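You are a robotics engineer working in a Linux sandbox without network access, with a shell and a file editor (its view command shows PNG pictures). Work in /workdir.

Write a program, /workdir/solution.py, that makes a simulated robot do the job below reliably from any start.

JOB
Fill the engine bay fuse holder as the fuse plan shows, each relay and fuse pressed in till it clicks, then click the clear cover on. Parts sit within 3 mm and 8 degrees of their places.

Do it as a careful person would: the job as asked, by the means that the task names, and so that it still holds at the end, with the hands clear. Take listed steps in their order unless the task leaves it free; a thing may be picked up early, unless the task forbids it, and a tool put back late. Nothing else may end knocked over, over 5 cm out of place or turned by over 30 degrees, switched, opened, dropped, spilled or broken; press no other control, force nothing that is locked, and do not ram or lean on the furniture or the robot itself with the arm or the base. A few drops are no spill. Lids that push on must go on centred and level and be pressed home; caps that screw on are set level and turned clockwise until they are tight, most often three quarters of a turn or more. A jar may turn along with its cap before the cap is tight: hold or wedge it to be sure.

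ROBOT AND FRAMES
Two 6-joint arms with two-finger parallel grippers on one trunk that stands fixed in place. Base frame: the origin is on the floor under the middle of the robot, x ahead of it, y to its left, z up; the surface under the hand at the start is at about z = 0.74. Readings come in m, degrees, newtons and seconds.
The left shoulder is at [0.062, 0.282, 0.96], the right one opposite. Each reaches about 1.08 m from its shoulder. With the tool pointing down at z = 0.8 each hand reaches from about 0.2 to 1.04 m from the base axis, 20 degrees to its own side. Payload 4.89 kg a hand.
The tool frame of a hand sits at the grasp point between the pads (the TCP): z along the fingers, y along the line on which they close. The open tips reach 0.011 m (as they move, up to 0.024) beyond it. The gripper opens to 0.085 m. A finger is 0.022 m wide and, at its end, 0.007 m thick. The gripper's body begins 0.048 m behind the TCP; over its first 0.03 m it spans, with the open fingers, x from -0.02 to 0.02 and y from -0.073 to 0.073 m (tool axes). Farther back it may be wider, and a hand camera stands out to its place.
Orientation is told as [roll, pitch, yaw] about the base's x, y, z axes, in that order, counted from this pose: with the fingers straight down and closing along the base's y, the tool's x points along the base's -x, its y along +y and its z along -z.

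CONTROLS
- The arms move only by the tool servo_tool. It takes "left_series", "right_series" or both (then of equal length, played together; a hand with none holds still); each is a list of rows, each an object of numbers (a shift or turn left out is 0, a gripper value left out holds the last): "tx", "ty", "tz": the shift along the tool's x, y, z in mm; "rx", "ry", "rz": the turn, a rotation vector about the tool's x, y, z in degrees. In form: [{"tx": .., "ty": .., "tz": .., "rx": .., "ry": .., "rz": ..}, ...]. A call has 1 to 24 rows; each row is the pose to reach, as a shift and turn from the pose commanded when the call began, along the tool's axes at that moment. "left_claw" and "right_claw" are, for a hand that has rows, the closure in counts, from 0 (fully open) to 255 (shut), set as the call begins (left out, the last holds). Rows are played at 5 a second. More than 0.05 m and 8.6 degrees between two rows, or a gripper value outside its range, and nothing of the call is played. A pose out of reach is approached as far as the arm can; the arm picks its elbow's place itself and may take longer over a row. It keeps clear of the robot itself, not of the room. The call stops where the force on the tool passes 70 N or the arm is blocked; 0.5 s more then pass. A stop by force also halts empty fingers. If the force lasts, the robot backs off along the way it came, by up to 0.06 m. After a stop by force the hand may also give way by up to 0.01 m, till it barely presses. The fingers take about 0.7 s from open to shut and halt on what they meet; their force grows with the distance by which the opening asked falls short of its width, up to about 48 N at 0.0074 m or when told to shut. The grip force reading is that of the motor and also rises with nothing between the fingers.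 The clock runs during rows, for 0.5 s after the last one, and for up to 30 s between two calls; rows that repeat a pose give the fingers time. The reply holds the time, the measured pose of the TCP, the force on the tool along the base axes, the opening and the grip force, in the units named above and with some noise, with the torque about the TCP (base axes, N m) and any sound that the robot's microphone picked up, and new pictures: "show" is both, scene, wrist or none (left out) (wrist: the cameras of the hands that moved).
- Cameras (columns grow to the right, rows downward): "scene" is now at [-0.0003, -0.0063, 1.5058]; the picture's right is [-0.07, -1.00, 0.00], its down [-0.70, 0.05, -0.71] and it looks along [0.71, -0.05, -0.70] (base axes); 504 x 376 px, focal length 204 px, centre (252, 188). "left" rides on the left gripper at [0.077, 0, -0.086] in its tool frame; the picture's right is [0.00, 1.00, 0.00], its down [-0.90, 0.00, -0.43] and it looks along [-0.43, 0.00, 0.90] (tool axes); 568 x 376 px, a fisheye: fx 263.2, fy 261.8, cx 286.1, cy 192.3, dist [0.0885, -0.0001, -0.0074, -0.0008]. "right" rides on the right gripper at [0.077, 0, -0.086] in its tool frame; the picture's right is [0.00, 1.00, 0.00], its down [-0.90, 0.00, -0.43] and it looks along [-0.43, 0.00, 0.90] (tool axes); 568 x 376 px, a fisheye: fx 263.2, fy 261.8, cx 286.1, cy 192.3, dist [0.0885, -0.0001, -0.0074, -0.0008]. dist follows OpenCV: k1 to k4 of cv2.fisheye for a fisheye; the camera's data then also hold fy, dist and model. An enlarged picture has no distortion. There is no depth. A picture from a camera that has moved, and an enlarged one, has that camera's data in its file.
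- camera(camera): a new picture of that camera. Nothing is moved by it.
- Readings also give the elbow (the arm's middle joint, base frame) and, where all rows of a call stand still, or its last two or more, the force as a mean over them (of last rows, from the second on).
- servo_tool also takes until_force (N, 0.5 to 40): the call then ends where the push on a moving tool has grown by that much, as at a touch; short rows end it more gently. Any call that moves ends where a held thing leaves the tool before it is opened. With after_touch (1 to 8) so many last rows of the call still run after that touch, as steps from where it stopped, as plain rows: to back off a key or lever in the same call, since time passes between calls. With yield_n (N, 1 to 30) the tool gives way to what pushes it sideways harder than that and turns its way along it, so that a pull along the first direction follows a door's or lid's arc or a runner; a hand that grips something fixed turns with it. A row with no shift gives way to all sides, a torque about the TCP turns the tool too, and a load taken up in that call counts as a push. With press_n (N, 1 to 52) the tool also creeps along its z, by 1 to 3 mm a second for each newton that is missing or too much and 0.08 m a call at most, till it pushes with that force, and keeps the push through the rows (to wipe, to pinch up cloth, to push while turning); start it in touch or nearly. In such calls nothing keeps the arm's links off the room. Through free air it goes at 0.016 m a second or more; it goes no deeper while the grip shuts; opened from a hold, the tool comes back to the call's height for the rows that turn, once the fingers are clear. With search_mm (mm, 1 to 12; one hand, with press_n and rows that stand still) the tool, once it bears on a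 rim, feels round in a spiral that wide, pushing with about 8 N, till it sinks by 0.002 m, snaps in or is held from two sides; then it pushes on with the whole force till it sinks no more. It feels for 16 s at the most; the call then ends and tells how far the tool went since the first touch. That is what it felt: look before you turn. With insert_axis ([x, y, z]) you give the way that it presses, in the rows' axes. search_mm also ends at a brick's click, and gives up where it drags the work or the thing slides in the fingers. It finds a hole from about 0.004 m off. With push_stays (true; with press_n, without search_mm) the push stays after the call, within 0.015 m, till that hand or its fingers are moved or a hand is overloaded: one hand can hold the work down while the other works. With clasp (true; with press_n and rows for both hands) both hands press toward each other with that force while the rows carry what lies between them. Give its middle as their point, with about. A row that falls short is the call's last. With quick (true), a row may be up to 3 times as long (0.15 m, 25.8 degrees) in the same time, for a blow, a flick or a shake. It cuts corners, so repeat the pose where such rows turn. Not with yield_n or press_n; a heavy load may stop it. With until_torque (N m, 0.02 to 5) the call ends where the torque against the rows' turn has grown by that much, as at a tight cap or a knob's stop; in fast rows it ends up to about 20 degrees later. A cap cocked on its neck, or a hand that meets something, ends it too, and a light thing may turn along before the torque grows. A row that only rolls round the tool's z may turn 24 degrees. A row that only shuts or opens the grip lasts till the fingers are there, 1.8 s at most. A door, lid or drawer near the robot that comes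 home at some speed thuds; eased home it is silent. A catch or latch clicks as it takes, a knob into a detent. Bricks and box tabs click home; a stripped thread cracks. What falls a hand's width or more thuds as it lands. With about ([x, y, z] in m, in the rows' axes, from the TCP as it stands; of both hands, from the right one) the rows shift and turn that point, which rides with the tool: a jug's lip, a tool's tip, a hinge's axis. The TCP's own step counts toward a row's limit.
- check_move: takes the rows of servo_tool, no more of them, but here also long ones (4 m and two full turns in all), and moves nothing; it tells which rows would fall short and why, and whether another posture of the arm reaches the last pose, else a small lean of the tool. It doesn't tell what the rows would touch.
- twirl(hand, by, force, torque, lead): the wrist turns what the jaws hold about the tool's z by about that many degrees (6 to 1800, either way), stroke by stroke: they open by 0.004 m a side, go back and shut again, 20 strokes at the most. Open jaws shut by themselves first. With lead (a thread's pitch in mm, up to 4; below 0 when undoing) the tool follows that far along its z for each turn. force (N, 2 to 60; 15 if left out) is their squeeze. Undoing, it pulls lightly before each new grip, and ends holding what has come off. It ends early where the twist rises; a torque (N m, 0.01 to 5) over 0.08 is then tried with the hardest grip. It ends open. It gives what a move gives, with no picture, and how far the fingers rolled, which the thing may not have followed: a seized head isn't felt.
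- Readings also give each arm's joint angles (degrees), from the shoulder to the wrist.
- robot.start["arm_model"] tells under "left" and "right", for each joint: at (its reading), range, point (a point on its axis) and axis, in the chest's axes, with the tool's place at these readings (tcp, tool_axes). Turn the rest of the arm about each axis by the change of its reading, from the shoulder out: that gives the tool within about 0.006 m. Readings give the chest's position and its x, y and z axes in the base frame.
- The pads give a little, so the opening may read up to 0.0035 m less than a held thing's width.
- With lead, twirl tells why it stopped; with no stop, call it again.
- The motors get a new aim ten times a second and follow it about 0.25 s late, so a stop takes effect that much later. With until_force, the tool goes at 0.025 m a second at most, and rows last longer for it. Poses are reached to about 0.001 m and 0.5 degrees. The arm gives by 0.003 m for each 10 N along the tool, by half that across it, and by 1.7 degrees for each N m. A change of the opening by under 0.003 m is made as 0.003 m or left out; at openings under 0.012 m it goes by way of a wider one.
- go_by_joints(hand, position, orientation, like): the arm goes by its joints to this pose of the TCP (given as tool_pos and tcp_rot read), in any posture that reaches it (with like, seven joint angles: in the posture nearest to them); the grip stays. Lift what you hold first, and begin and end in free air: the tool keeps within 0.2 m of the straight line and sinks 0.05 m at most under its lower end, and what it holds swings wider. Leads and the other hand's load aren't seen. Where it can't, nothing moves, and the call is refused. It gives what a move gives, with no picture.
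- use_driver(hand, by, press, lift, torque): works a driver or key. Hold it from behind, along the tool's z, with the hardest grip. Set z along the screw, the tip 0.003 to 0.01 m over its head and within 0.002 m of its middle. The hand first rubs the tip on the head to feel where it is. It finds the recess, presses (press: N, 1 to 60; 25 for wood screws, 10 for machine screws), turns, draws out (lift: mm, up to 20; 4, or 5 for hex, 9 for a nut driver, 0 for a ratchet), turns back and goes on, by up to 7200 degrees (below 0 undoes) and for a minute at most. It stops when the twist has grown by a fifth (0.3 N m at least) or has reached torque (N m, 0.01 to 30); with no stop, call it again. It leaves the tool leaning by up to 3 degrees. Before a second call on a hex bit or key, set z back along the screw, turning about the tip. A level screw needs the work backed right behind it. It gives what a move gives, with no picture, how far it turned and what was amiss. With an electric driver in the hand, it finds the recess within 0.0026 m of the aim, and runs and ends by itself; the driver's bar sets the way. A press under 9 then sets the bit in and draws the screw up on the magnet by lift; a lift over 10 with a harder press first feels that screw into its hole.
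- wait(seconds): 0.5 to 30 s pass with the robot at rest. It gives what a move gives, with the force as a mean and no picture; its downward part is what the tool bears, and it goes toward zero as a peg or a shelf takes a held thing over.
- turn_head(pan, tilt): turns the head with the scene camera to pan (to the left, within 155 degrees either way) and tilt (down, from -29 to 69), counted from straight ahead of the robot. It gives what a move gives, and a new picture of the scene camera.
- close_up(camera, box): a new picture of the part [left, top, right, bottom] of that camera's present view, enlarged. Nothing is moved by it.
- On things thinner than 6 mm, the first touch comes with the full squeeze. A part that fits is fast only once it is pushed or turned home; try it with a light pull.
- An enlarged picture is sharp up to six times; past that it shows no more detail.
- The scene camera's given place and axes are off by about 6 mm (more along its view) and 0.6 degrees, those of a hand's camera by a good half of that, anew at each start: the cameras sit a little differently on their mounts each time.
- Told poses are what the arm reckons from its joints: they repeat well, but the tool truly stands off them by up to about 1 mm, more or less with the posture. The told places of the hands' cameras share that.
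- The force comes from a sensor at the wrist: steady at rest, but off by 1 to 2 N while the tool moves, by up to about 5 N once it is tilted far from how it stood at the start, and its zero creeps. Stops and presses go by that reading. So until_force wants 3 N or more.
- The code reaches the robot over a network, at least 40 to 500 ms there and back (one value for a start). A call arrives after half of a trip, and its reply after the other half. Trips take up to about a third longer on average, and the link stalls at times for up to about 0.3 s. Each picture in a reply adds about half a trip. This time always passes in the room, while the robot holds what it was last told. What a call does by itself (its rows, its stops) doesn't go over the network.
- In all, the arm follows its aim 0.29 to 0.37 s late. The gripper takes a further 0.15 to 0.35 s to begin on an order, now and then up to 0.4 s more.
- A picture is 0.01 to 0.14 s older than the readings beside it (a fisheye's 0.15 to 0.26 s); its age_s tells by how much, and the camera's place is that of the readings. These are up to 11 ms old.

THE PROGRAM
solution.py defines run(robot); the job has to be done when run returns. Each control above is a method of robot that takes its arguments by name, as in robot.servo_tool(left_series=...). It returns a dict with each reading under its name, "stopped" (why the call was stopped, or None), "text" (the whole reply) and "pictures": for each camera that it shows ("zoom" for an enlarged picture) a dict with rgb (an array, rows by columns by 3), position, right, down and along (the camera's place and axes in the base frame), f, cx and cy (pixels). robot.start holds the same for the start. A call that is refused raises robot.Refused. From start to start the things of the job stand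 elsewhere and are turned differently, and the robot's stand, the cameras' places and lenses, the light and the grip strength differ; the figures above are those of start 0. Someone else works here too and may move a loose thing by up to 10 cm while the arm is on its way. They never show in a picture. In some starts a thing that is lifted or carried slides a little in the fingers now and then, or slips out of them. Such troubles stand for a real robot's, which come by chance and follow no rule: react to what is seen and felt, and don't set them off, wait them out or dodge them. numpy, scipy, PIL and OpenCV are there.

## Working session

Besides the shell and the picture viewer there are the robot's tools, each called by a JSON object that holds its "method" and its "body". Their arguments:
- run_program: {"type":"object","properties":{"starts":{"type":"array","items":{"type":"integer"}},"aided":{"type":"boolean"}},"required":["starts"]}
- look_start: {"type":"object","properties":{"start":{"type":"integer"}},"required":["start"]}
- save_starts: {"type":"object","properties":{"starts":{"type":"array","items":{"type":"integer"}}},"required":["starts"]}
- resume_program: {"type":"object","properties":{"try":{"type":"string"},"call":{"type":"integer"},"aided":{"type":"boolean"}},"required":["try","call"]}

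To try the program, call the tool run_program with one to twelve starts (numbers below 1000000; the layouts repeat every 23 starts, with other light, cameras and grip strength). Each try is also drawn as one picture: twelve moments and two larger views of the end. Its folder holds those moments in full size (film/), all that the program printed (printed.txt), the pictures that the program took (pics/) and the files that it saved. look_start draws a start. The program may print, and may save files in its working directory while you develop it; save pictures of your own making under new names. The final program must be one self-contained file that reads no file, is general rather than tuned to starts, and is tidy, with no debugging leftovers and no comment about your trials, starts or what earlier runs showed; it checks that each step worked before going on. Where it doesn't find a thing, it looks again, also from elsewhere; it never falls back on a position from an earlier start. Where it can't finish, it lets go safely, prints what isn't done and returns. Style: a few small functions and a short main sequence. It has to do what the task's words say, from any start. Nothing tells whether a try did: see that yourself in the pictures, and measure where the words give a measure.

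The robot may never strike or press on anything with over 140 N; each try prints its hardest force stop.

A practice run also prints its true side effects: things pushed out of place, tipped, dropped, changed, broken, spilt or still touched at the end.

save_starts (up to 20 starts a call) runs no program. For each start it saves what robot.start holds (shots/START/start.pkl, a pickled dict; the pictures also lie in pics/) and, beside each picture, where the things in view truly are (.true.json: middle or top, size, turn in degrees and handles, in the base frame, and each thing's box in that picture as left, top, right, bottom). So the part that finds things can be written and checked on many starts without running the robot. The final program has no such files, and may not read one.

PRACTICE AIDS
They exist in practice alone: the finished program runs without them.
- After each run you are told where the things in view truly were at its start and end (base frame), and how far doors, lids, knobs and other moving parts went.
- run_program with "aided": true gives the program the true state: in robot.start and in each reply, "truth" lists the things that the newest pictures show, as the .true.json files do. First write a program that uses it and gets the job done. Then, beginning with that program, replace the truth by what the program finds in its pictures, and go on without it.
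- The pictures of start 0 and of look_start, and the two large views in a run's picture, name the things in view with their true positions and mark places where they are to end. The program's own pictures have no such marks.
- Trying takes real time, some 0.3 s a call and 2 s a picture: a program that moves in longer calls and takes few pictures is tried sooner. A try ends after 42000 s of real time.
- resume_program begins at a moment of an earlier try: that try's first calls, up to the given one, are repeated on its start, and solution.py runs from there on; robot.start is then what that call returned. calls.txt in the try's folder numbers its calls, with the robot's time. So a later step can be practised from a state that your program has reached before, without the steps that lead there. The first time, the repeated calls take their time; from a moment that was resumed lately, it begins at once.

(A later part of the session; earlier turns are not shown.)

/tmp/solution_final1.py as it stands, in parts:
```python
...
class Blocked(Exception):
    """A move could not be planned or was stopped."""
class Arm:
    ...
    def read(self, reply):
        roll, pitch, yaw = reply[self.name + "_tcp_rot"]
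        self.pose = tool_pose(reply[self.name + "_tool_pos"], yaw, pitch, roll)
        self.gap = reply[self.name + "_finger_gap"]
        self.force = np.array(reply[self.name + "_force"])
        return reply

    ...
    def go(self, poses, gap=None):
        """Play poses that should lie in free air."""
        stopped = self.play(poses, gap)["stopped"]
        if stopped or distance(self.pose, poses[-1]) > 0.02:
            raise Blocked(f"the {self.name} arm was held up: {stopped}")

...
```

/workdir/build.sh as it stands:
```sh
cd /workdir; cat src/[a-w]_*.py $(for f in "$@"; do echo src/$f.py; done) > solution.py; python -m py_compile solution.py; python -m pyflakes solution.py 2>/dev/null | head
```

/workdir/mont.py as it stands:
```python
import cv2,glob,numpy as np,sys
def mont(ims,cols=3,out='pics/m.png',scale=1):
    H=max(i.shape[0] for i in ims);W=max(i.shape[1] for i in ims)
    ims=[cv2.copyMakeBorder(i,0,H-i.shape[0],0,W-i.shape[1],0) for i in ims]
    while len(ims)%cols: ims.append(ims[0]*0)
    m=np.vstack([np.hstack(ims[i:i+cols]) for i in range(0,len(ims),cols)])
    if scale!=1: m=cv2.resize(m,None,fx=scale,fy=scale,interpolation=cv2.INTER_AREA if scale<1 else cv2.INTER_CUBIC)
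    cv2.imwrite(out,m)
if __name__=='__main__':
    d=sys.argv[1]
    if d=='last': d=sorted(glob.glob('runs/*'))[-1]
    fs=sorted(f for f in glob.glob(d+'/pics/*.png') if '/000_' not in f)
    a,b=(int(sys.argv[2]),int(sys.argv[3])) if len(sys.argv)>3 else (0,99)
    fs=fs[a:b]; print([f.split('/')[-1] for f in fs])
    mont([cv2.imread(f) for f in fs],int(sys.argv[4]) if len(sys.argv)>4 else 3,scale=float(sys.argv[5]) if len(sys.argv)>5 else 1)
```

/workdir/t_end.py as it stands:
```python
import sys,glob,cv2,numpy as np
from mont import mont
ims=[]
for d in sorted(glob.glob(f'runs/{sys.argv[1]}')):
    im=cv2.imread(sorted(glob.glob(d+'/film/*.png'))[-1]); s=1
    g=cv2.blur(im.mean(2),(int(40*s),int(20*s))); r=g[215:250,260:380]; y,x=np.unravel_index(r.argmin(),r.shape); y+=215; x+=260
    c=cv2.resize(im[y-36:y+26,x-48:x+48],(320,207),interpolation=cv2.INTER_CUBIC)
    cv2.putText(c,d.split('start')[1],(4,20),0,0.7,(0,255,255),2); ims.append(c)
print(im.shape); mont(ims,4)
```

{"method": "run_program", "body": {"starts": [58,59,60,61,62,63,64,65,66,67,68,80]}}

```text
start 58: the program ran to its end; ended at 1888 s after 719 calls; force stops 0; side effects: none; picture: runs/027_start58/film.png
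truly, at the start (base frame, m): black cube relay middle [0.725, -0.194, 0.752], turned 17.0 degrees; black cube relay middle [0.641, -0.189, 0.752], turned -59.0 degrees; grey cube relay middle [0.639, -0.127, 0.752], turned 68.0 degrees; orange cube relay middle [0.69, -0.025, 0.752], turned -166.0 degrees; grey cube relay middle [0.711, -0.103, 0.752], turned 169.0 degrees; orange cube relay middle [0.693, -0.274, 0.752], turned 29.0 degrees; red cartridge fuse middle [1.007, 0.41, 0.748], turned 129.0 degrees; green cartridge fuse middle [0.761, 0.077, 0.748], turned -141.0 degrees; blue cartridge fuse middle [0.666, 0.075, 0.748], turned 118.0 degrees; yellow cartridge fuse middle [0.673, 0.475, 0.748], turned 36.0 degrees; pink cartridge fuse middle [0.733, 0.389, 0.748], turned 32.0 degrees; blue cartridge fuse middle [0.735, 0.294, 0.748], turned -113.0 degrees; green cartridge fuse middle [0.972, 0.325, 0.748], turned 26.0 degrees; pink cartridge fuse middle [0.816, 0.261, 0.748], turned -88.0 degrees; red cartridge fuse middle [0.924, 0.485, 0.748], turned 145.0 degrees; yellow cartridge fuse middle [0.829, 0.484, 0.748], turned 149.0 degrees
truly, at the end (base frame, m): black cube relay middle [0.912, 0.134, 0.792], turned -90.0 degrees; black cube relay middle [0.912, 0.171, 0.792], turned -90.0 degrees; grey cube relay middle [0.912, 0.026, 0.792], turned -90.0 degrees; orange cube relay middle [0.912, 0.061, 0.792], turned -90.0 degrees; grey cube relay middle [0.912, 0.098, 0.792], turned -90.0 degrees; orange cube relay middle [0.912, -0.011, 0.792], turned -90.0 degrees; red cartridge fuse middle [0.862, 0.171, 0.79], turned -90.0 degrees; green cartridge fuse middle [0.862, 0.135, 0.79], turned -90.0 degrees; blue cartridge fuse middle [0.862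, 0.098, 0.79], turned -90.0 degrees; yellow cartridge fuse middle [0.862, 0.062, 0.79], turned -90.0 degrees; pink cartridge fuse middle [0.818, 0.025, 0.79], turned -90.0 degrees; blue cartridge fuse middle [0.862, -0.011, 0.79], turned -90.0 degrees; green cartridge fuse middle [0.818, -0.011, 0.79], turned -90.0 degrees; pink cartridge fuse middle [0.862, 0.025, 0.79], turned -90.0 degrees; red cartridge fuse middle [0.818, 0.098, 0.79], turned -90.0 degrees; yellow cartridge fuse middle [0.818, 0.062, 0.79], turned -90.0 degrees
Looking again: the green fuse is not where it was.
Looking again: the right arm was held up: stopped in row 9 (right hand): the held thing left the tool; the commanded pose is now the measured one.
Looking again: the left arm was held up: stopped in row 6 (left hand): the held thing left the tool; the commanded pose is now the measured one.
Looking again: the left arm was held up: stopped in row 8 (left hand): the held thing left the tool; the commanded pose is now the measured one.
Looking again: the left arm was held up: stopped in row 5 (left hand): the held thing left the tool; the commanded pose is now the measured one.
The holder is filled and the cover is on.
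69 lines 5 mishaps 8 slips

start 59: the program ran to its end; ended at 1656 s after 615 calls; force stops 0; side effects: none; picture: runs/027_start59/film.png
truly, at the start (base frame, m): black cube relay middle [0.685, -0.09, 0.752], turned 6.0 degrees; black cube relay middle [0.658, -0.262, 0.752], turned -7.0 degrees; grey cube relay middle [0.714, -0.249, 0.752], turned 144.0 degrees; orange cube relay middle [0.682, 0.036, 0.752], turned 168.0 degrees; grey cube relay middle [0.716, -0.466, 0.752], turned -59.0 degrees; orange cube relay middle [0.761, -0.105, 0.752], turned -95.0 degrees; red cartridge fuse middle [0.726, 0.32, 0.748], turned -110.0 degrees; green cartridge fuse middle [1.056, 0.313, 0.748], turned -100.0 degrees; blue cartridge fuse middle [0.7, 0.265, 0.748], turned -116.0 degrees; yellow cartridge fuse middle [0.743, 0.068, 0.748], turned -156.0 degrees; pink cartridge fuse middle [0.795, 0.273, 0.748], turned 121.0 degrees; blue cartridge fuse middle [0.81, 0.389, 0.748], turned 169.0 degrees; green cartridge fuse middle [0.819, 0.148, 0.748], turned 152.0 degrees; pink cartridge fuse middle [0.63, 0.248, 0.748], turned -120.0 degrees; red cartridge fuse middle [0.963, 0.12, 0.748], turned 7.0 degrees; yellow cartridge fuse middle [0.706, 0.183, 0.748], turned -176.0 degrees
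truly, at the end (base frame, m): black cube relay middle [0.912, 0.072, 0.792], turned -90.0 degrees; black cube relay middle [0.912, 0.034, 0.792], turned -90.0 degrees; grey cube relay middle [0.912, -0.075, 0.792], turned -90.0 degrees; orange cube relay middle [0.912, -0.038, 0.792], turned -90.0 degrees; grey cube relay middle [0.912, -0.002, 0.793], turned -90.0 degrees; orange cube relay middle [0.912, -0.112, 0.792], turned -90.0 degrees; red cartridge fuse middle [0.862, 0.071, 0.79], turned -90.0 degrees; green cartridge fuse middle [0.818, -0.111, 0.79], turned -90.0 degrees; blue cartridge fuse middle [0.862, -0.002, 0.79], turned -90.0 degrees; yellow cartridge fuse middle [0.862, -0.038, 0.79], turned -90.0 degrees; pink cartridge fuse middle [0.818, -0.075, 0.79], turned -90.0 degrees; blue cartridge fuse middle [0.862, -0.111, 0.79], turned -90.0 degrees; green cartridge fuse middle [0.862, 0.035, 0.79], turned -90.0 degrees; pink cartridge fuse middle [0.818, 0.035, 0.79], turned -90.0 degrees; red cartridge fuse middle [0.818, -0.002, 0.791], turned -90.0 degrees; yellow cartridge fuse middle [0.818, -0.038, 0.79], turned -90.0 degrees
Looking again: the green fuse is not where it was.
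The holder is filled and the cover is on.
53 lines 1 mishaps 0 slips

start 60: the program ran to its end; ended at 1757 s after 633 calls; force stops 0; side effects: none; picture: runs/027_start60/film.png
truly, at the start (base frame, m): black cube relay middle [1.015, -0.104, 0.752], turned -166.0 degrees; black cube relay middle [0.675, -0.394, 0.752], turned 148.0 degrees; grey cube relay middle [0.69, -0.127, 0.752], turned 120.0 degrees; orange cube relay middle [0.76, -0.022, 0.752], turned -47.0 degrees; grey cube relay middle [0.636, -0.302, 0.752], turned 116.0 degrees; orange cube relay middle [0.682, -0.243, 0.752], turned -17.0 degrees; red cartridge fuse middle [0.726, 0.168, 0.748], turned -82.0 degrees; green cartridge fuse middle [0.726, 0.231, 0.748], turned 120.0 degrees; blue cartridge fuse middle [0.643, 0.035, 0.748], turned 57.0 degrees; yellow cartridge fuse middle [0.81, 0.204, 0.748], turned -11.0 degrees; pink cartridge fuse middle [0.896, 0.154, 0.748], turned 54.0 degrees; blue cartridge fuse middle [0.633, 0.271, 0.748], turned -15.0 degrees; green cartridge fuse middle [0.933, 0.202, 0.748], turned -171.0 degrees; pink cartridge fuse middle [0.831, 0.35, 0.748], turned -103.0 degrees; red cartridge fuse middle [0.776, 0.149, 0.748], turned -4.0 degrees; yellow cartridge fuse middle [0.697, 0.048, 0.748], turned 58.0 degrees
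truly, at the end (base frame, m): black cube relay middle [0.912, 0.071, 0.792], turned -90.0 degrees; black cube relay middle [0.912, 0.035, 0.792], turned -90.0 degrees; grey cube relay middle [0.912, -0.075, 0.792], turned -90.0 degrees; orange cube relay middle [0.912, -0.111, 0.792], turned -90.0 degrees; grey cube relay middle [0.912, -0.002, 0.792], turned -90.0 degrees; orange cube relay middle [0.912, -0.038, 0.792], turned -90.0 degrees; red cartridge fuse middle [0.862, 0.071, 0.79], turned -90.0 degrees; green cartridge fuse middle [0.818, 0.071, 0.79], turned -90.0 degrees; blue cartridge fuse middle [0.862, -0.111, 0.79], turned -90.0 degrees; yellow cartridge fuse middle [0.818, -0.038, 0.79], turned -90.0 degrees; pink cartridge fuse middle [0.818, 0.035, 0.79], turned -90.0 degrees; blue cartridge fuse middle [0.862, -0.002, 0.79], turned -90.0 degrees; green cartridge fuse middle [0.818, -0.111, 0.79], turned -90.0 degrees; pink cartridge fuse middle [0.862, -0.075, 0.79], turned -90.0 degrees; red cartridge fuse middle [0.818, -0.002, 0.79], turned -90.0 degrees; yellow cartridge fuse middle [0.862, -0.038, 0.79], turned -90.0 degrees
The holder is filled and the cover is on.
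59 lines 0 mishaps 0 slips

start 61: the program ran to its end; ended at 2046 s after 728 calls; force stops 0; side effects: none; picture: runs/027_start61/film.png
truly, at the start (base frame, m): black cube relay middle [0.695, -0.345, 0.752], turned 56.0 degrees; black cube relay middle [0.721, -0.079, 0.752], turned 175.0 degrees; grey cube relay middle [0.922, -0.135, 0.752], turned 158.0 degrees; orange cube relay middle [0.726, -0.277, 0.752], turned 36.0 degrees; grey cube relay middle [0.725, -0.438, 0.752], turned 17.0 degrees; orange cube relay middle [0.665, -0.183, 0.752], turned 161.0 degrees; red cartridge fuse middle [0.785, 0.331, 0.748], turned 70.0 degrees; green cartridge fuse middle [0.962, 0.34, 0.748], turned -100.0 degrees; blue cartridge fuse middle [0.763, 0.277, 0.748], turned 63.0 degrees; yellow cartridge fuse middle [0.755, 0.039, 0.748], turned 35.0 degrees; pink cartridge fuse middle [0.757, 0.419, 0.748], turned 11.0 degrees; blue cartridge fuse middle [0.887, 0.418, 0.748], turned -93.0 degrees; green cartridge fuse middle [0.716, 0.365, 0.748], turned -114.0 degrees; pink cartridge fuse middle [0.647, 0.282, 0.748], turned -120.0 degrees; red cartridge fuse middle [0.631, 0.043, 0.748], turned -9.0 degrees; yellow cartridge fuse middle [0.961, 0.258, 0.748], turned -119.0 degrees
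truly, at the end (base frame, m): black cube relay middle [0.912, 0.085, 0.793], turned -90.0 degrees; black cube relay middle [0.912, 0.121, 0.792], turned -90.0 degrees; grey cube relay middle [0.912, 0.049, 0.792], turned -90.0 degrees; orange cube relay middle [0.912, 0.012, 0.792], turned -90.0 degrees; grey cube relay middle [0.912, -0.025, 0.792], turned -90.0 degrees; orange cube relay middle [0.912, -0.061, 0.792], turned -90.0 degrees; red cartridge fuse middle [0.862, 0.121, 0.79], turned -90.0 degrees; green cartridge fuse middle [0.818, -0.061, 0.79], turned -90.0 degrees; blue cartridge fuse middle [0.862, 0.048, 0.79], turned -90.0 degrees; yellow cartridge fuse middle [0.818, 0.012, 0.79], turned -90.0 degrees; pink cartridge fuse middle [0.862, -0.025, 0.79], turned -90.0 degrees; blue cartridge fuse middle [0.862, -0.061, 0.79], turned -90.0 degrees; green cartridge fuse middle [0.862, 0.085, 0.79], turned -90.0 degrees; pink cartridge fuse middle [0.818, -0.025, 0.79], turned -90.0 degrees; red cartridge fuse middle [0.818, 0.048, 0.79], turned -90.0 degrees; yellow cartridge fuse middle [0.862, 0.012, 0.79], turned -90.0 degrees
Looking again: the left arm was held up: stopped in row 17 (left hand): the held thing left the tool; the commanded pose is now the measured one.
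Looking again: the left arm was held up: stopped in row 18 (left hand): the held thing left the tool; the commanded pose is now the measured one.
Looking again: the right arm was held up: stopped in row 6 (right hand): the held thing left the tool; the commanded pose is now the measured one.
The holder is filled and the cover is on.
73 lines 3 mishaps 6 slips

start 62: the program ran to its end; ended at 1817 s after 679 calls; force stops 0; side effects: none; picture: runs/027_start62/film.png
truly, at the start (base frame, m): black cube relay middle [0.679, -0.218, 0.752], turned -129.0 degrees; black cube relay middle [0.759, -0.348, 0.752], turned -28.0 degrees; grey cube relay middle [0.618, -0.062, 0.752], turned 98.0 degrees; orange cube relay middle [0.747, -0.243, 0.752], turned 134.0 degrees; grey cube relay middle [0.694, -0.35, 0.752], turned 67.0 degrees; orange cube relay middle [0.624, -0.375, 0.752], turned -135.0 degrees; red cartridge fuse middle [0.84, 0.113, 0.748], turned 78.0 degrees; green cartridge fuse middle [0.835, 0.2, 0.748], turned -166.0 degrees; blue cartridge fuse middle [0.712, 0.049, 0.748], turned 136.0 degrees; yellow cartridge fuse middle [0.747, 0.359, 0.748], turned 132.0 degrees; pink cartridge fuse middle [0.881, 0.269, 0.748], turned -71.0 degrees; blue cartridge fuse middle [0.962, 0.276, 0.748], turned -109.0 degrees; green cartridge fuse middle [0.775, 0.101, 0.748], turned -22.0 degrees; pink cartridge fuse middle [0.937, 0.224, 0.748], turned -146.0 degrees; red cartridge fuse middle [0.737, -0.163, 0.748], turned 28.0 degrees; yellow cartridge fuse middle [0.71, 0.148, 0.748], turned -89.0 degrees
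truly, at the end (base frame, m): black cube relay middle [0.912, -0.016, 0.792], turned -90.0 degrees; black cube relay middle [0.912, 0.021, 0.792], turned -90.0 degrees; grey cube relay middle [0.912, -0.125, 0.792], turned -90.0 degrees; orange cube relay middle [0.912, -0.161, 0.792], turned -90.0 degrees; grey cube relay middle [0.912, -0.052, 0.792], turned -90.0 degrees; orange cube relay middle [0.912, -0.088, 0.792], turned -90.0 degrees; red cartridge fuse middle [0.818, -0.052, 0.79], turned -90.0 degrees; green cartridge fuse middle [0.818, 0.021, 0.79], turned -90.0 degrees; blue cartridge fuse middle [0.862, -0.052, 0.79], turned -91.0 degrees; yellow cartridge fuse middle [0.818, -0.088, 0.79], turned -91.0 degrees; pink cartridge fuse middle [0.818, -0.015, 0.79], turned -91.0 degrees; blue cartridge fuse middle [0.862, -0.161, 0.79], turned -91.0 degrees; green cartridge fuse middle [0.818, -0.161, 0.79], turned -90.0 degrees; pink cartridge fuse middle [0.862, -0.125, 0.79], turned -90.0 degrees; red cartridge fuse middle [0.862, 0.021, 0.79], turned -90.0 degrees; yellow cartridge fuse middle [0.862, -0.088, 0.79], turned -90.0 degrees
Looking again: something is in the way of the orange relay.
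Looking again: the left arm was held up: stopped in row 15 (left hand): the held thing left the tool; the commanded pose is now the measured one.
The holder is filled and the cover is on.
63 lines 2 mishaps 1 slips

start 63: the program ran to its end; ended at 2078 s after 768 calls; force stops 0; side effects: none; picture: runs/027_start63/film.png
truly, at the start (base frame, m): black cube relay middle [0.764, -0.014, 0.752], turned 2.0 degrees; black cube relay middle [0.689, -0.086, 0.752], turned -151.0 degrees; grey cube relay middle [0.743, 0.167, 0.752], turned -107.0 degrees; orange cube relay middle [0.764, -0.151, 0.752], turned -110.0 degrees; grey cube relay middle [0.886, -0.147, 0.752], turned 15.0 degrees; orange cube relay middle [0.804, -0.086, 0.752], turned 25.0 degrees; red cartridge fuse middle [0.688, 0.3, 0.748], turned -24.0 degrees; green cartridge fuse middle [0.833, 0.305, 0.748], turned -13.0 degrees; blue cartridge fuse middle [0.753, 0.375, 0.748], turned -123.0 degrees; yellow cartridge fuse middle [0.995, 0.341, 0.748], turned -180.0 degrees; pink cartridge fuse middle [0.895, 0.375, 0.748], turned -37.0 degrees; blue cartridge fuse middle [0.821, 0.242, 0.748], turned -8.0 degrees; green cartridge fuse middle [0.959, 0.247, 0.748], turned 77.0 degrees; pink cartridge fuse middle [0.882, 0.469, 0.748], turned 84.0 degrees; red cartridge fuse middle [0.715, 0.03, 0.748], turned 120.0 degrees; yellow cartridge fuse middle [0.755, 0.436, 0.748], turned 53.0 degrees
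truly, at the end (base frame, m): black cube relay middle [0.912, 0.171, 0.792], turned -90.0 degrees; black cube relay middle [0.912, 0.134, 0.792], turned -90.0 degrees; grey cube relay middle [0.912, 0.098, 0.792], turned -90.0 degrees; orange cube relay middle [0.912, -0.011, 0.792], turned -90.0 degrees; grey cube relay middle [0.912, 0.025, 0.792], turned -90.0 degrees; orange cube relay middle [0.912, 0.062, 0.792], turned -90.0 degrees; red cartridge fuse middle [0.818, 0.098, 0.79], turned -90.0 degrees; green cartridge fuse middle [0.818, 0.171, 0.79], turned -89.0 degrees; blue cartridge fuse middle [0.862, 0.098, 0.79], turned -90.0 degrees; yellow cartridge fuse middle [0.818, 0.062, 0.79], turned -89.0 degrees; pink cartridge fuse middle [0.818, 0.135, 0.791], turned -89.0 degrees; blue cartridge fuse middle [0.862, -0.011, 0.79], turned -90.0 degrees; green cartridge fuse middle [0.862, 0.135, 0.79], turned -90.0 degrees; pink cartridge fuse middle [0.818, 0.025, 0.79], turned -89.0 degrees; red cartridge fuse middle [0.862, 0.171, 0.79], turned -90.0 degrees; yellow cartridge fuse middle [0.862, 0.062, 0.79], turned -89.0 degrees
Looking again: the left arm was held up: stopped in row 8 (left hand): the held thing left the tool; the commanded pose is now the measured one.
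Looking again: the right arm was held up: stopped in row 13 (right hand): the held thing left the tool; the commanded pose is now the measured one.
Looking again: the blue fuse is not where it was.
Looking again: the left arm was held up: stopped in row 11 (left hand): the held thing left the tool; the commanded pose is now the measured one.
The holder is filled and the cover is on.
75 lines 4 mishaps 5 slips

start 64: the program ran to its end; ended at 1751 s after 622 calls; force stops 0; side effects: none; picture: runs/027_start64/film.png
truly, at the start (base frame, m): black cube relay middle [0.765, -0.284, 0.752], turned -36.0 degrees; black cube relay middle [0.729, -0.059, 0.752], turned 25.0 degrees; grey cube relay middle [0.658, -0.069, 0.752], turned -130.0 degrees; orange cube relay middle [0.765, 0.066, 0.752], turned -21.0 degrees; grey cube relay middle [0.842, -0.175, 0.752], turned -150.0 degrees; orange cube relay middle [0.654, -0.181, 0.752], turned -149.0 degrees; red cartridge fuse middle [0.821, 0.416, 0.748], turned 141.0 degrees; green cartridge fuse middle [0.653, 0.199, 0.748], turned 176.0 degrees; blue cartridge fuse middle [0.705, 0.337, 0.748], turned 67.0 degrees; yellow cartridge fuse middle [0.726, 0.448, 0.748], turned 92.0 degrees; pink cartridge fuse middle [0.726, 0.502, 0.748], turned 157.0 degrees; blue cartridge fuse middle [0.789, -0.058, 0.748], turned 11.0 degrees; green cartridge fuse middle [0.765, 0.183, 0.748], turned 16.0 degrees; pink cartridge fuse middle [0.853, 0.562, 0.748], turned 88.0 degrees; red cartridge fuse middle [0.87, 0.33, 0.748], turned -60.0 degrees; yellow cartridge fuse middle [0.697, 0.209, 0.748], turned -28.0 degrees
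truly, at the end (base frame, m): black cube relay middle [0.912, 0.184, 0.792], turned -90.0 degrees; black cube relay middle [0.912, 0.221, 0.792], turned -90.0 degrees; grey cube relay middle [0.912, 0.149, 0.792], turned -90.0 degrees; orange cube relay middle [0.912, 0.112, 0.792], turned -90.0 degrees; grey cube relay middle [0.912, 0.076, 0.792], turned -90.0 degrees; orange cube relay middle [0.912, 0.039, 0.792], turned -90.0 degrees; red cartridge fuse middle [0.862, 0.221, 0.79], turned -90.0 degrees; green cartridge fuse middle [0.818, 0.221, 0.79], turned -90.0 degrees; blue cartridge fuse middle [0.862, 0.148, 0.79], turned -90.0 degrees; yellow cartridge fuse middle [0.862, 0.112, 0.79], turned -90.0 degrees; pink cartridge fuse middle [0.862, 0.075, 0.79], turned -90.0 degrees; blue cartridge fuse middle [0.862, 0.039, 0.79], turned -90.0 degrees; green cartridge fuse middle [0.862, 0.185, 0.79], turned -90.0 degrees; pink cartridge fuse middle [0.818, 0.075, 0.79], turned -90.0 degrees; red cartridge fuse middle [0.818, 0.148, 0.79], turned -90.0 degrees; yellow cartridge fuse middle [0.818, 0.112, 0.79], turned -90.0 degrees
The holder is filled and the cover is on.
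59 lines 0 mishaps 0 slips

start 65: the program ran to its end; ended at 2324 s after 810 calls; force stops 0; side effects: none; picture: runs/027_start65/film.png
truly, at the start (base frame, m): black cube relay middle [0.672, -0.071, 0.752], turned -108.0 degrees; black cube relay middle [0.738, 0.074, 0.752], turned 35.0 degrees; grey cube relay middle [0.646, -0.007, 0.752], turned -1.0 degrees; orange cube relay middle [0.701, -0.134, 0.752], turned -80.0 degrees; grey cube relay middle [0.65, -0.262, 0.752], turned 76.0 degrees; orange cube relay middle [0.699, 0.011, 0.752], turned -110.0 degrees; red cartridge fuse middle [0.804, 0.283, 0.748], turned -2.0 degrees; green cartridge fuse middle [0.725, 0.131, 0.748], turned -155.0 degrees; blue cartridge fuse middle [0.656, 0.285, 0.748], turned -90.0 degrees; yellow cartridge fuse middle [0.79, 0.553, 0.748], turned 101.0 degrees; pink cartridge fuse middle [0.717, 0.315, 0.748], turned -103.0 degrees; blue cartridge fuse middle [0.709, 0.374, 0.748], turned -66.0 degrees; green cartridge fuse middle [0.663, 0.237, 0.748], turned -88.0 degrees; pink cartridge fuse middle [0.704, 0.546, 0.748], turned 39.0 degrees; red cartridge fuse middle [0.739, 0.43, 0.748], turned -55.0 degrees; yellow cartridge fuse middle [0.953, 0.328, 0.748], turned 64.0 degrees
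truly, at the end (base frame, m): black cube relay middle [0.912, 0.184, 0.792], turned -90.0 degrees; black cube relay middle [0.912, 0.221, 0.792], turned -90.0 degrees; grey cube relay middle [0.912, 0.148, 0.792], turned -90.0 degrees; orange cube relay middle [0.912, 0.039, 0.792], turned -90.0 degrees; grey cube relay middle [0.912, 0.075, 0.792], turned -90.0 degrees; orange cube relay middle [0.912, 0.112, 0.792], turned -90.0 degrees; red cartridge fuse middle [0.862, 0.221, 0.79], turned -90.0 degrees; green cartridge fuse middle [0.818, 0.221, 0.79], turned -91.0 degrees; blue cartridge fuse middle [0.862, 0.148, 0.79], turned -90.0 degrees; yellow cartridge fuse middle [0.817, 0.112, 0.791], turned -90.0 degrees; pink cartridge fuse middle [0.818, 0.075, 0.79], turned -90.0 degrees; blue cartridge fuse middle [0.862, 0.039, 0.79], turned -90.0 degrees; green cartridge fuse middle [0.862, 0.185, 0.79], turned -91.0 degrees; pink cartridge fuse middle [0.818, 0.185, 0.79], turned -90.0 degrees; red cartridge fuse middle [0.818, 0.148, 0.79], turned -90.0 degrees; yellow cartridge fuse middle [0.862, 0.112, 0.79], turned -90.0 degrees
Looking again: the left arm was held up: stopped in row 20 (left hand): the held thing left the tool; the commanded pose is now the measured one.
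Looking again: the left arm was held up: stopped in row 4 (left hand): the held thing left the tool; the commanded pose is now the measured one.
Looking again: the left arm was held up: stopped in row 5 (left hand): the held thing left the tool; the commanded pose is now the measured one.
The holder is filled and the cover is on.
75 lines 3 mishaps 5 slips

start 66: the program ran to its end; ended at 1491 s after 566 calls; force stops 0; side effects: none; picture: runs/027_start66/film.png
truly, at the start (base frame, m): black cube relay middle [0.698, -0.082, 0.752], turned -82.0 degrees; black cube relay middle [0.775, -0.261, 0.752], turned -62.0 degrees; grey cube relay middle [0.758, 0.0, 0.752], turned 47.0 degrees; orange cube relay middle [0.708, -0.406, 0.752], turned 163.0 degrees; grey cube relay middle [0.636, -0.415, 0.752], turned -18.0 degrees; orange cube relay middle [0.645, -0.217, 0.752], turned -34.0 degrees; red cartridge fuse middle [0.948, 0.237, 0.748], turned -150.0 degrees; green cartridge fuse middle [1.0, 0.325, 0.748], turned 179.0 degrees; blue cartridge fuse middle [0.842, 0.266, 0.748], turned 147.0 degrees; yellow cartridge fuse middle [0.621, 0.146, 0.748], turned 93.0 degrees; pink cartridge fuse middle [0.767, 0.117, 0.748], turned -91.0 degrees; blue cartridge fuse middle [0.793, 0.185, 0.748], turned 123.0 degrees; green cartridge fuse middle [0.772, 0.41, 0.748], turned 28.0 degrees; pink cartridge fuse middle [0.844, 0.394, 0.748], turned 149.0 degrees; red cartridge fuse middle [0.727, 0.264, 0.748], turned -165.0 degrees; yellow cartridge fuse middle [0.613, 0.193, 0.748], turned -114.0 degrees
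truly, at the end (base frame, m): black cube relay middle [0.912, 0.121, 0.792], turned -90.0 degrees; black cube relay middle [0.912, 0.084, 0.792], turned -90.0 degrees; grey cube relay middle [0.912, 0.049, 0.792], turned -90.0 degrees; orange cube relay middle [0.912, 0.011, 0.792], turned -90.0 degrees; grey cube relay middle [0.912, -0.025, 0.792], turned -90.0 degrees; orange cube relay middle [0.912, -0.062, 0.792], turned -90.0 degrees; red cartridge fuse middle [0.862, 0.121, 0.79], turned -90.0 degrees; green cartridge fuse middle [0.818, -0.061, 0.79], turned -90.0 degrees; blue cartridge fuse middle [0.862, 0.048, 0.79], turned -90.0 degrees; yellow cartridge fuse middle [0.862, 0.012, 0.791], turned -89.0 degrees; pink cartridge fuse middle [0.818, 0.085, 0.79], turned -90.0 degrees; blue cartridge fuse middle [0.862, -0.061, 0.79], turned -90.0 degrees; green cartridge fuse middle [0.862, 0.085, 0.79], turned -90.0 degrees; pink cartridge fuse middle [0.818, -0.025, 0.79], turned -90.0 degrees; red cartridge fuse middle [0.818, 0.048, 0.79], turned -90.0 degrees; yellow cartridge fuse middle [0.818, 0.012, 0.79], turned -90.0 degrees
The holder is filled and the cover is on.
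52 lines 0 mishaps 0 slips

start 67: the program ran to its end; ended at 2006 s after 741 calls; force stops 0; side effects: none; picture: runs/027_start67/film.png
truly, at the start (base frame, m): black cube relay middle [0.735, -0.375, 0.752], turned -47.0 degrees; black cube relay middle [0.653, -0.29, 0.752], turned 162.0 degrees; grey cube relay middle [0.843, -0.373, 0.752], turned -154.0 degrees; orange cube relay middle [0.734, -0.484, 0.752], turned -98.0 degrees; grey cube relay middle [0.747, -0.271, 0.752], turned 94.0 degrees; orange cube relay middle [0.704, -0.148, 0.752], turned -87.0 degrees; red cartridge fuse middle [0.679, 0.095, 0.748], turned -134.0 degrees; green cartridge fuse middle [0.757, 0.119, 0.748], turned -111.0 degrees; blue cartridge fuse middle [0.62, -0.026, 0.748], turned 126.0 degrees; yellow cartridge fuse middle [0.704, 0.411, 0.748], turned -62.0 degrees; pink cartridge fuse middle [0.693, -0.05, 0.748], turned 119.0 degrees; blue cartridge fuse middle [0.674, 0.175, 0.748], turned 1.0 degrees; green cartridge fuse middle [0.859, 0.34, 0.748], turned -34.0 degrees; pink cartridge fuse middle [0.684, 0.044, 0.748], turned -64.0 degrees; red cartridge fuse middle [0.642, -0.207, 0.748], turned 159.0 degrees; pink cartridge fuse middle [0.742, 0.342, 0.748], turned 65.0 degrees
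truly, at the end (base frame, m): black cube relay middle [0.912, 0.021, 0.792], turned -90.0 degrees; black cube relay middle [0.912, -0.015, 0.792], turned -90.0 degrees; grey cube relay middle [0.912, -0.125, 0.792], turned -90.0 degrees; orange cube relay middle [0.912, -0.089, 0.792], turned -90.0 degrees; grey cube relay middle [0.912, -0.052, 0.792], turned -90.0 degrees; orange cube relay middle [0.912, -0.161, 0.792], turned -90.0 degrees; red cartridge fuse middle [0.862, 0.021, 0.79], turned -90.0 degrees; green cartridge fuse middle [0.818, -0.161, 0.79], turned -90.0 degrees; blue cartridge fuse middle [0.862, -0.052, 0.79], turned -90.0 degrees; yellow cartridge fuse middle [0.818, -0.088, 0.79], turned -90.0 degrees; pink cartridge fuse middle [0.862, -0.125, 0.79], turned -90.0 degrees; blue cartridge fuse middle [0.862, -0.161, 0.79], turned -90.0 degrees; green cartridge fuse middle [0.862, -0.015, 0.79], turned -90.0 degrees; pink cartridge fuse middle [0.818, -0.015, 0.79], turned -91.0 degrees; red cartridge fuse middle [0.818, -0.052, 0.79], turned -90.0 degrees; yellow cartridge fuse middle [0.862, -0.088, 0.79], turned -90.0 degrees
Looking again: the grey relay is not where it was.
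Looking again: the right arm was held up: stopped in row 18 (right hand): the held thing left the tool; the commanded pose is now the measured one.
Looking again: the right arm was held up: stopped in row 6 (right hand): the held thing left the tool; the commanded pose is now the measured one.
Looking again: the left arm was held up: stopped in row 17 (left hand): the held thing left the tool; the commanded pose is now the measured one.
Looking again: the right arm was held up: stopped in row 20 (right hand): the held thing left the tool; the commanded pose is now the measured one.
The holder is filled and the cover is on.
68 lines 5 mishaps 7 slips

start 68: the program ran to its end; ended at 1705 s after 589 calls; force stops 0; side effects: none; picture: runs/027_start68/film.png
truly, at the start (base frame, m): black cube relay middle [0.695, -0.226, 0.752], turned 110.0 degrees; black cube relay middle [0.74, 0.107, 0.752], turned 74.0 degrees; grey cube relay middle [0.718, 0.029, 0.752], turned -170.0 degrees; orange cube relay middle [0.935, -0.101, 0.752], turned -51.0 degrees; grey cube relay middle [0.795, -0.083, 0.752], turned 121.0 degrees; orange cube relay middle [0.751, -0.395, 0.752], turned -107.0 degrees; red cartridge fuse middle [0.759, 0.492, 0.748], turned -144.0 degrees; green cartridge fuse middle [0.976, 0.178, 0.748], turned 81.0 degrees; blue cartridge fuse middle [0.786, 0.375, 0.748], turned -18.0 degrees; yellow cartridge fuse middle [0.762, 0.426, 0.748], turned 76.0 degrees; pink cartridge fuse middle [0.625, 0.339, 0.748], turned 22.0 degrees; blue cartridge fuse middle [0.902, 0.407, 0.748], turned 110.0 degrees; green cartridge fuse middle [0.978, 0.307, 0.748], turned 84.0 degrees; pink cartridge fuse middle [0.683, 0.356,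 0.748], turned -168.0 degrees; red cartridge fuse middle [0.79, 0.223, 0.748], turned -3.0 degrees; yellow cartridge fuse middle [0.675, 0.141, 0.748], turned -67.0 degrees
truly, at the end (base frame, m): black cube relay middle [0.912, 0.135, 0.792], turned -90.0 degrees; black cube relay middle [0.912, 0.171, 0.792], turned -90.0 degrees; grey cube relay middle [0.912, 0.098, 0.792], turned -90.0 degrees; orange cube relay middle [0.912, 0.062, 0.792], turned -90.0 degrees; grey cube relay middle [0.912, 0.026, 0.792], turned -90.0 degrees; orange cube relay middle [0.912, -0.012, 0.792], turned -90.0 degrees; red cartridge fuse middle [0.818, 0.098, 0.79], turned -90.0 degrees; green cartridge fuse middle [0.818, 0.171, 0.79], turned -90.0 degrees; blue cartridge fuse middle [0.862, 0.098, 0.79], turned -90.0 degrees; yellow cartridge fuse middle [0.818, 0.062, 0.79], turned -90.0 degrees; pink cartridge fuse middle [0.862, 0.025, 0.79], turned -90.0 degrees; blue cartridge fuse middle [0.862, -0.011, 0.79], turned -90.0 degrees; green cartridge fuse middle [0.862, 0.135, 0.79], turned -90.0 degrees; pink cartridge fuse middle [0.818, 0.135, 0.79], turned -90.0 degrees; red cartridge fuse middle [0.862, 0.171, 0.79], turned -90.0 degrees; yellow cartridge fuse middle [0.862, 0.062, 0.79], turned -90.0 degrees
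The holder is filled and the cover is on.
54 lines 0 mishaps 0 slips

start 80: the program ran to its end; ended at 1689 s after 627 calls; force stops 0; side effects: none; picture: runs/027_start80/film.png
truly, at the start (base frame, m): black cube relay middle [0.642, -0.037, 0.752], turned -32.0 degrees; black cube relay middle [0.729, 0.128, 0.752], turned -123.0 degrees; grey cube relay middle [0.757, 0.02, 0.752], turned -175.0 degrees; orange cube relay middle [0.715, -0.13, 0.752], turned 50.0 degrees; grey cube relay middle [0.808, -0.057, 0.752], turned 85.0 degrees; orange cube relay middle [0.725, -0.049, 0.752], turned -163.0 degrees; red cartridge fuse middle [0.791, 0.391, 0.748], turned -80.0 degrees; green cartridge fuse middle [0.795, 0.324, 0.748], turned -133.0 degrees; blue cartridge fuse middle [0.976, 0.32, 0.748], turned 63.0 degrees; yellow cartridge fuse middle [0.657, 0.29, 0.748], turned -15.0 degrees; pink cartridge fuse middle [0.9, 0.465, 0.748], turned 137.0 degrees; blue cartridge fuse middle [0.897, 0.313, 0.748], turned 59.0 degrees; green cartridge fuse middle [0.963, 0.447, 0.748], turned 3.0 degrees; red cartridge fuse middle [0.685, 0.371, 0.748], turned -163.0 degrees; yellow cartridge fuse middle [0.674, 0.468, 0.748], turned 123.0 degrees; pink cartridge fuse middle [0.73, 0.23, 0.748], turned -39.0 degrees
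truly, at the end (base frame, m): black cube relay middle [0.912, 0.185, 0.792], turned -90.0 degrees; black cube relay middle [0.912, 0.221, 0.793], turned -90.0 degrees; grey cube relay middle [0.912, 0.148, 0.792], turned -90.0 degrees; orange cube relay middle [0.912, 0.039, 0.792], turned -90.0 degrees; grey cube relay middle [0.912, 0.075, 0.792], turned -90.0 degrees; orange cube relay middle [0.912, 0.112, 0.792], turned -90.0 degrees; red cartridge fuse middle [0.818, 0.148, 0.79], turned -90.0 degrees; green cartridge fuse middle [0.862, 0.185, 0.79], turned -90.0 degrees; blue cartridge fuse middle [0.862, 0.039, 0.79], turned -90.0 degrees; yellow cartridge fuse middle [0.862, 0.112, 0.79], turned -90.0 degrees; pink cartridge fuse middle [0.818, 0.075, 0.79], turned -90.0 degrees; blue cartridge fuse middle [0.862, 0.148, 0.79], turned -90.0 degrees; green cartridge fuse middle [0.818, 0.039, 0.79], turned -90.0 degrees; pink cartridge fuse middle [0.862, 0.075, 0.79], turned -90.0 degrees; red cartridge fuse middle [0.862, 0.221, 0.79], turned -90.0 degrees; yellow cartridge fuse middle [0.818, 0.112, 0.79], turned -90.0 degrees
The holder is filled and the cover is on.
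60 lines 0 mishaps 0 slips
```

```bash
cd /workdir && python t_end.py '027_*' && grep -h ' clear ' runs/027_*/log.txt | cut -c1-160; echo; grep -E "srch|p52|THUD| R |stray|in the way" runs/027_*/log.txt | cut -c6-190; grep -E "survey ([0-9]+) of" runs/027_*/log.txt | grep -vE "survey ([0-9]+) of \1$" | cut -c1-160; grep -B1 -A2 -E "orange T.*low [5-9]|orange T.*low [0-9][0-9]" runs/027_start62/log.txt | cut -c1-200
```

```text
(400, 640, 3)
705 r clear I18 22 | s 1.18 | seen 0.2 0 | low 1.4 g 0.0 | p14 1.3  | p24 1.0  | p34 0.0 *
600 r clear I18 8 | s 1.22 | seen 2.1 0 | low 1.8 g 0.0 | p14 1.3  | p24 1.2  | p34 -0.1 * | off 19.4 0.1
620 r clear I18 8 | s 1.28 | seen 1.3 0 | low 1.2 g -0.1 | p14 1.1  | p24 1.0  | p34 0.0 * | off 19.7 0.2
685 r clear I18 15 | s 1.28 | seen 0.3 0 | STOP 690 stopped in row 6 (right hand): the held thing left the tool; | short 690 [  19. -327.   36.] 170.5 35 at [ 0
714 r clear I18 15 | s 1.28 | seen 1.3 0 | low 1.8 g 0.0 | p14 1.4  | p24 0.9  | p34 0.2 *
665 r clear I18 0 | s 1.26 | seen 0.9 0 | low 1.5 g 0.0 | p14 1.3  | p24 0.1 * | off 12.5 0.1
754 r clear I18 22 | s 1.29 | seen 0.9 0 | low 1.9 g -0.1 | p14 1.7  | p24 0.7 * | off 14.5 0.1
606 r clear I18 40 | s 1.29 | seen 0.8 1 | low 3.6 g 0.0 | p14 1.7  | p24 1.3  | p34 0.6 *
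794 l clear I18 30 | short 795 [-1.  0. -5.] 0.5 24 at [ 0.45  -0.55   1.015] | s 1.31 | seen 1.6 0 | low 1.6 g 0.0 | p14 1.5  | p24 0.5 * | off 12.2 0.1
554 r clear I18 15 | s 1.30 | seen 0.8 0 | low 1.4 g 0.1 | p14 1.0  | p24 0.2 * | off 14.8 0.0
726 r clear I18 40 | s 1.28 | seen 1.2 1 | low 1.4 g 0.1 | p14 1.3  | p24 1.2  | p34 0.4 * | off 16.9 0.5
573 r clear I18 22 | s 1.29 | seen 1.0 0 | low 4.1 g 0.1 | p14 1.6  | p24 0.3 * | off 12.8 0.6
612 r clear I18 40 | s 1.24 | seen 1.5 0 | low 2.5 g -0.1 | p14 1.3  | p24 0.3 * | off 15.3 0.6

027_start60/log.txt:137 r grey I4 15 | s 1.03 1.03 | seen 0.8 0 | low 9.7 g -0.1 | p14 9.8  | p24 9.7  | p34 9.6  | p44 9.5  | p52 9.3  | low 21.8 g -24.0 | p30 19.5  | p42 16.2 *
027_start65/log.txt:stray grey [ 53. -51.  59.] [ 0.73  0.68 -0.06] 6 | 298 survey 14 of 14
027_start65/log.txt:298 l grey R 8 | off 8.9 1.0 | STOP 305 stopped in row 4 (left hand): the held thing left the tool;  | short 305 [181.  42.  44.] 84.6 21 at [0.903 0.073 0.848] | MI
027_start65/log.txt:stray grey [ 52. -56.  58.] [ 0.75 -0.07  0.66] 6 | 337 survey 14 of 14
027_start65/log.txt:337 l grey R 8 | off 6.8 1.3 | STOP 344 stopped in row 5 (left hand): the held thing left the tool;  | short 344 [170.  39.  48.] 82.8 21 at [0.897 0.073 0.858] | MI
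027_start65/log.txt:stray grey [ 50. -56.  55.] [-0.69 -0.05  0.72] 6 | 380 survey 14 of 14
027_start65/log.txt:380 l grey R 15 | low -2.3 g -8.5
027_start65/log.txt:646 l green I12 0 | s 1.28 | seen 1.5 1 | low 9.7 g -0.1 | p14 9.6  | STOP 654 stopped in row 6 (left hand): it sank and bears again, or is | srch 4.3  | p24 0.3 *
027_start65/log.txt:770 l yellow I15 0 | s 1.27 | seen 1.2 0 | low 9.2 g -0.1 | p14 7.6  | srch 5.3  | p24 4.2 * | off 15.1 0.8
027_start67/log.txt:225 r grey I4 0 | s 0.97 1.01 | seen 0.7 1 | low 9.6 g -0.1 | p14 6.5  | p24 5.7  | p34 4.5  | p44 3.4  | p52 -0.9 *
193 r black I0 30 | s 1.39 1.39 | seen 1.0 1 | low 7.4 g 0.1 | p14 6.3  | p24 5.2  | p34 4.3  | p44 -0.1 *
206 r orange T 45 | s 1.29 | seen 1.2 2 | low 12.6 g 0.0 | low 4.6 g 0.0 | MISHAP
242 survey 14 of 14
242 r orange T 45 | s 1.29 | seen 0.8 1 | low 0.7 g 0.0
```

View /workdir/pics/m.png

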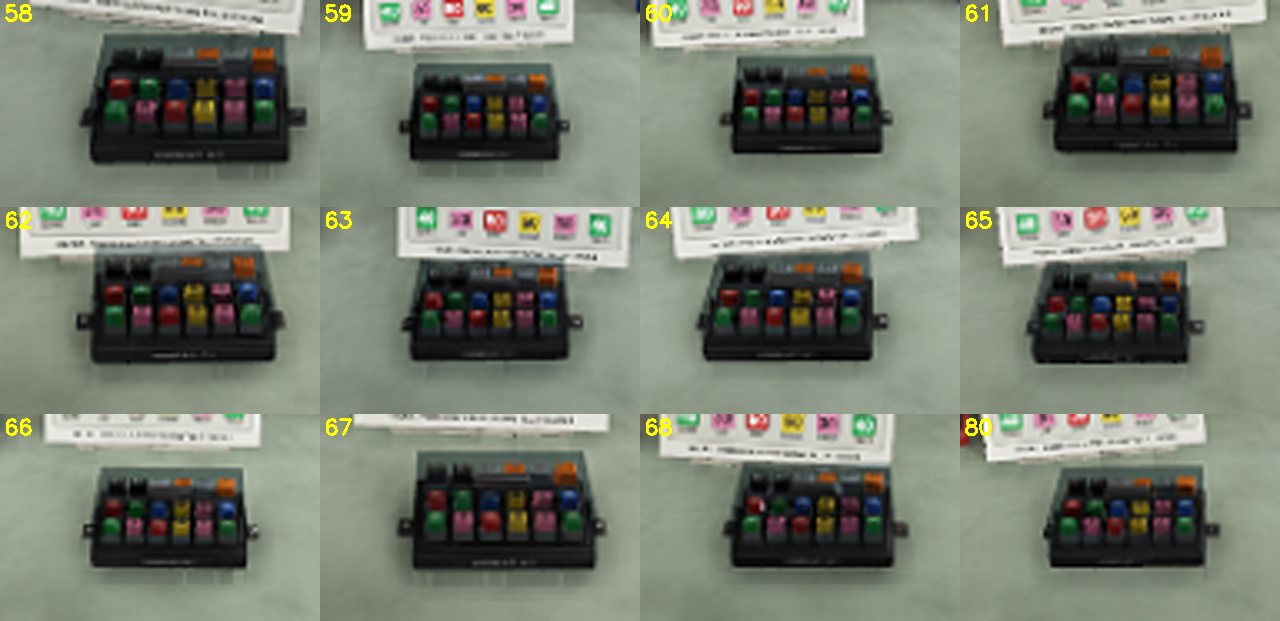

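```bash
cd /workdir && python - <<'E'
p='src/b_arm.py'; s=open(p).read()
old='''raise Blocked(f"the {self.name} arm was held up: {stopped}")'''
new='''raise Blocked(f"the {self.name} arm was held up: {stopped or 'it fell short of its aim'}")'''
assert old in s; open(p,'w').write(s.replace(old,new))
E
sh build.sh && python t_lint.py; diff solution.py /tmp/solution_final1.py; md5sum solution.py; cp solution.py /tmp/solution_final2.py; awk 'length>120' solution.py | wc -l; grep -nE "open\(|pickle|truth|import os" solution.py
```

```text
unused def run
1298 lines 0 long 120
290c290
<             raise Blocked(f"the {self.name} arm was held up: {stopped or 'it fell short of its aim'}")
---
>             raise Blocked(f"the {self.name} arm was held up: {stopped}")
1176,1180c1176,1178
<     """Bring the thing over its goal and lower it till it touches; the long cover gets room to tip in the fingers."""
<     tool, sag = move.goal @ move.grip, 0.018 if move.thing.shape is HANDLE else 0
<     load = [*move.load, *inverse(move.grip) @ raised(move.thing.solids, -sag)]
<     travel(bench, move.arm, raised(tool, height + sag), load=load, but=move.thing)
<     lower(move.arm, raised(tool, -0.002))
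---
>     """Bring the thing over its goal and lower it till it touches."""
>     travel(bench, move.arm, raised(move.goal @ move.grip, height), load=move.load, but=move.thing)
>     lower(move.arm, raised(move.goal @ move.grip, -0.002))
7844c1291a53dfe2474943e7317c8a5a  solution.py
0
```

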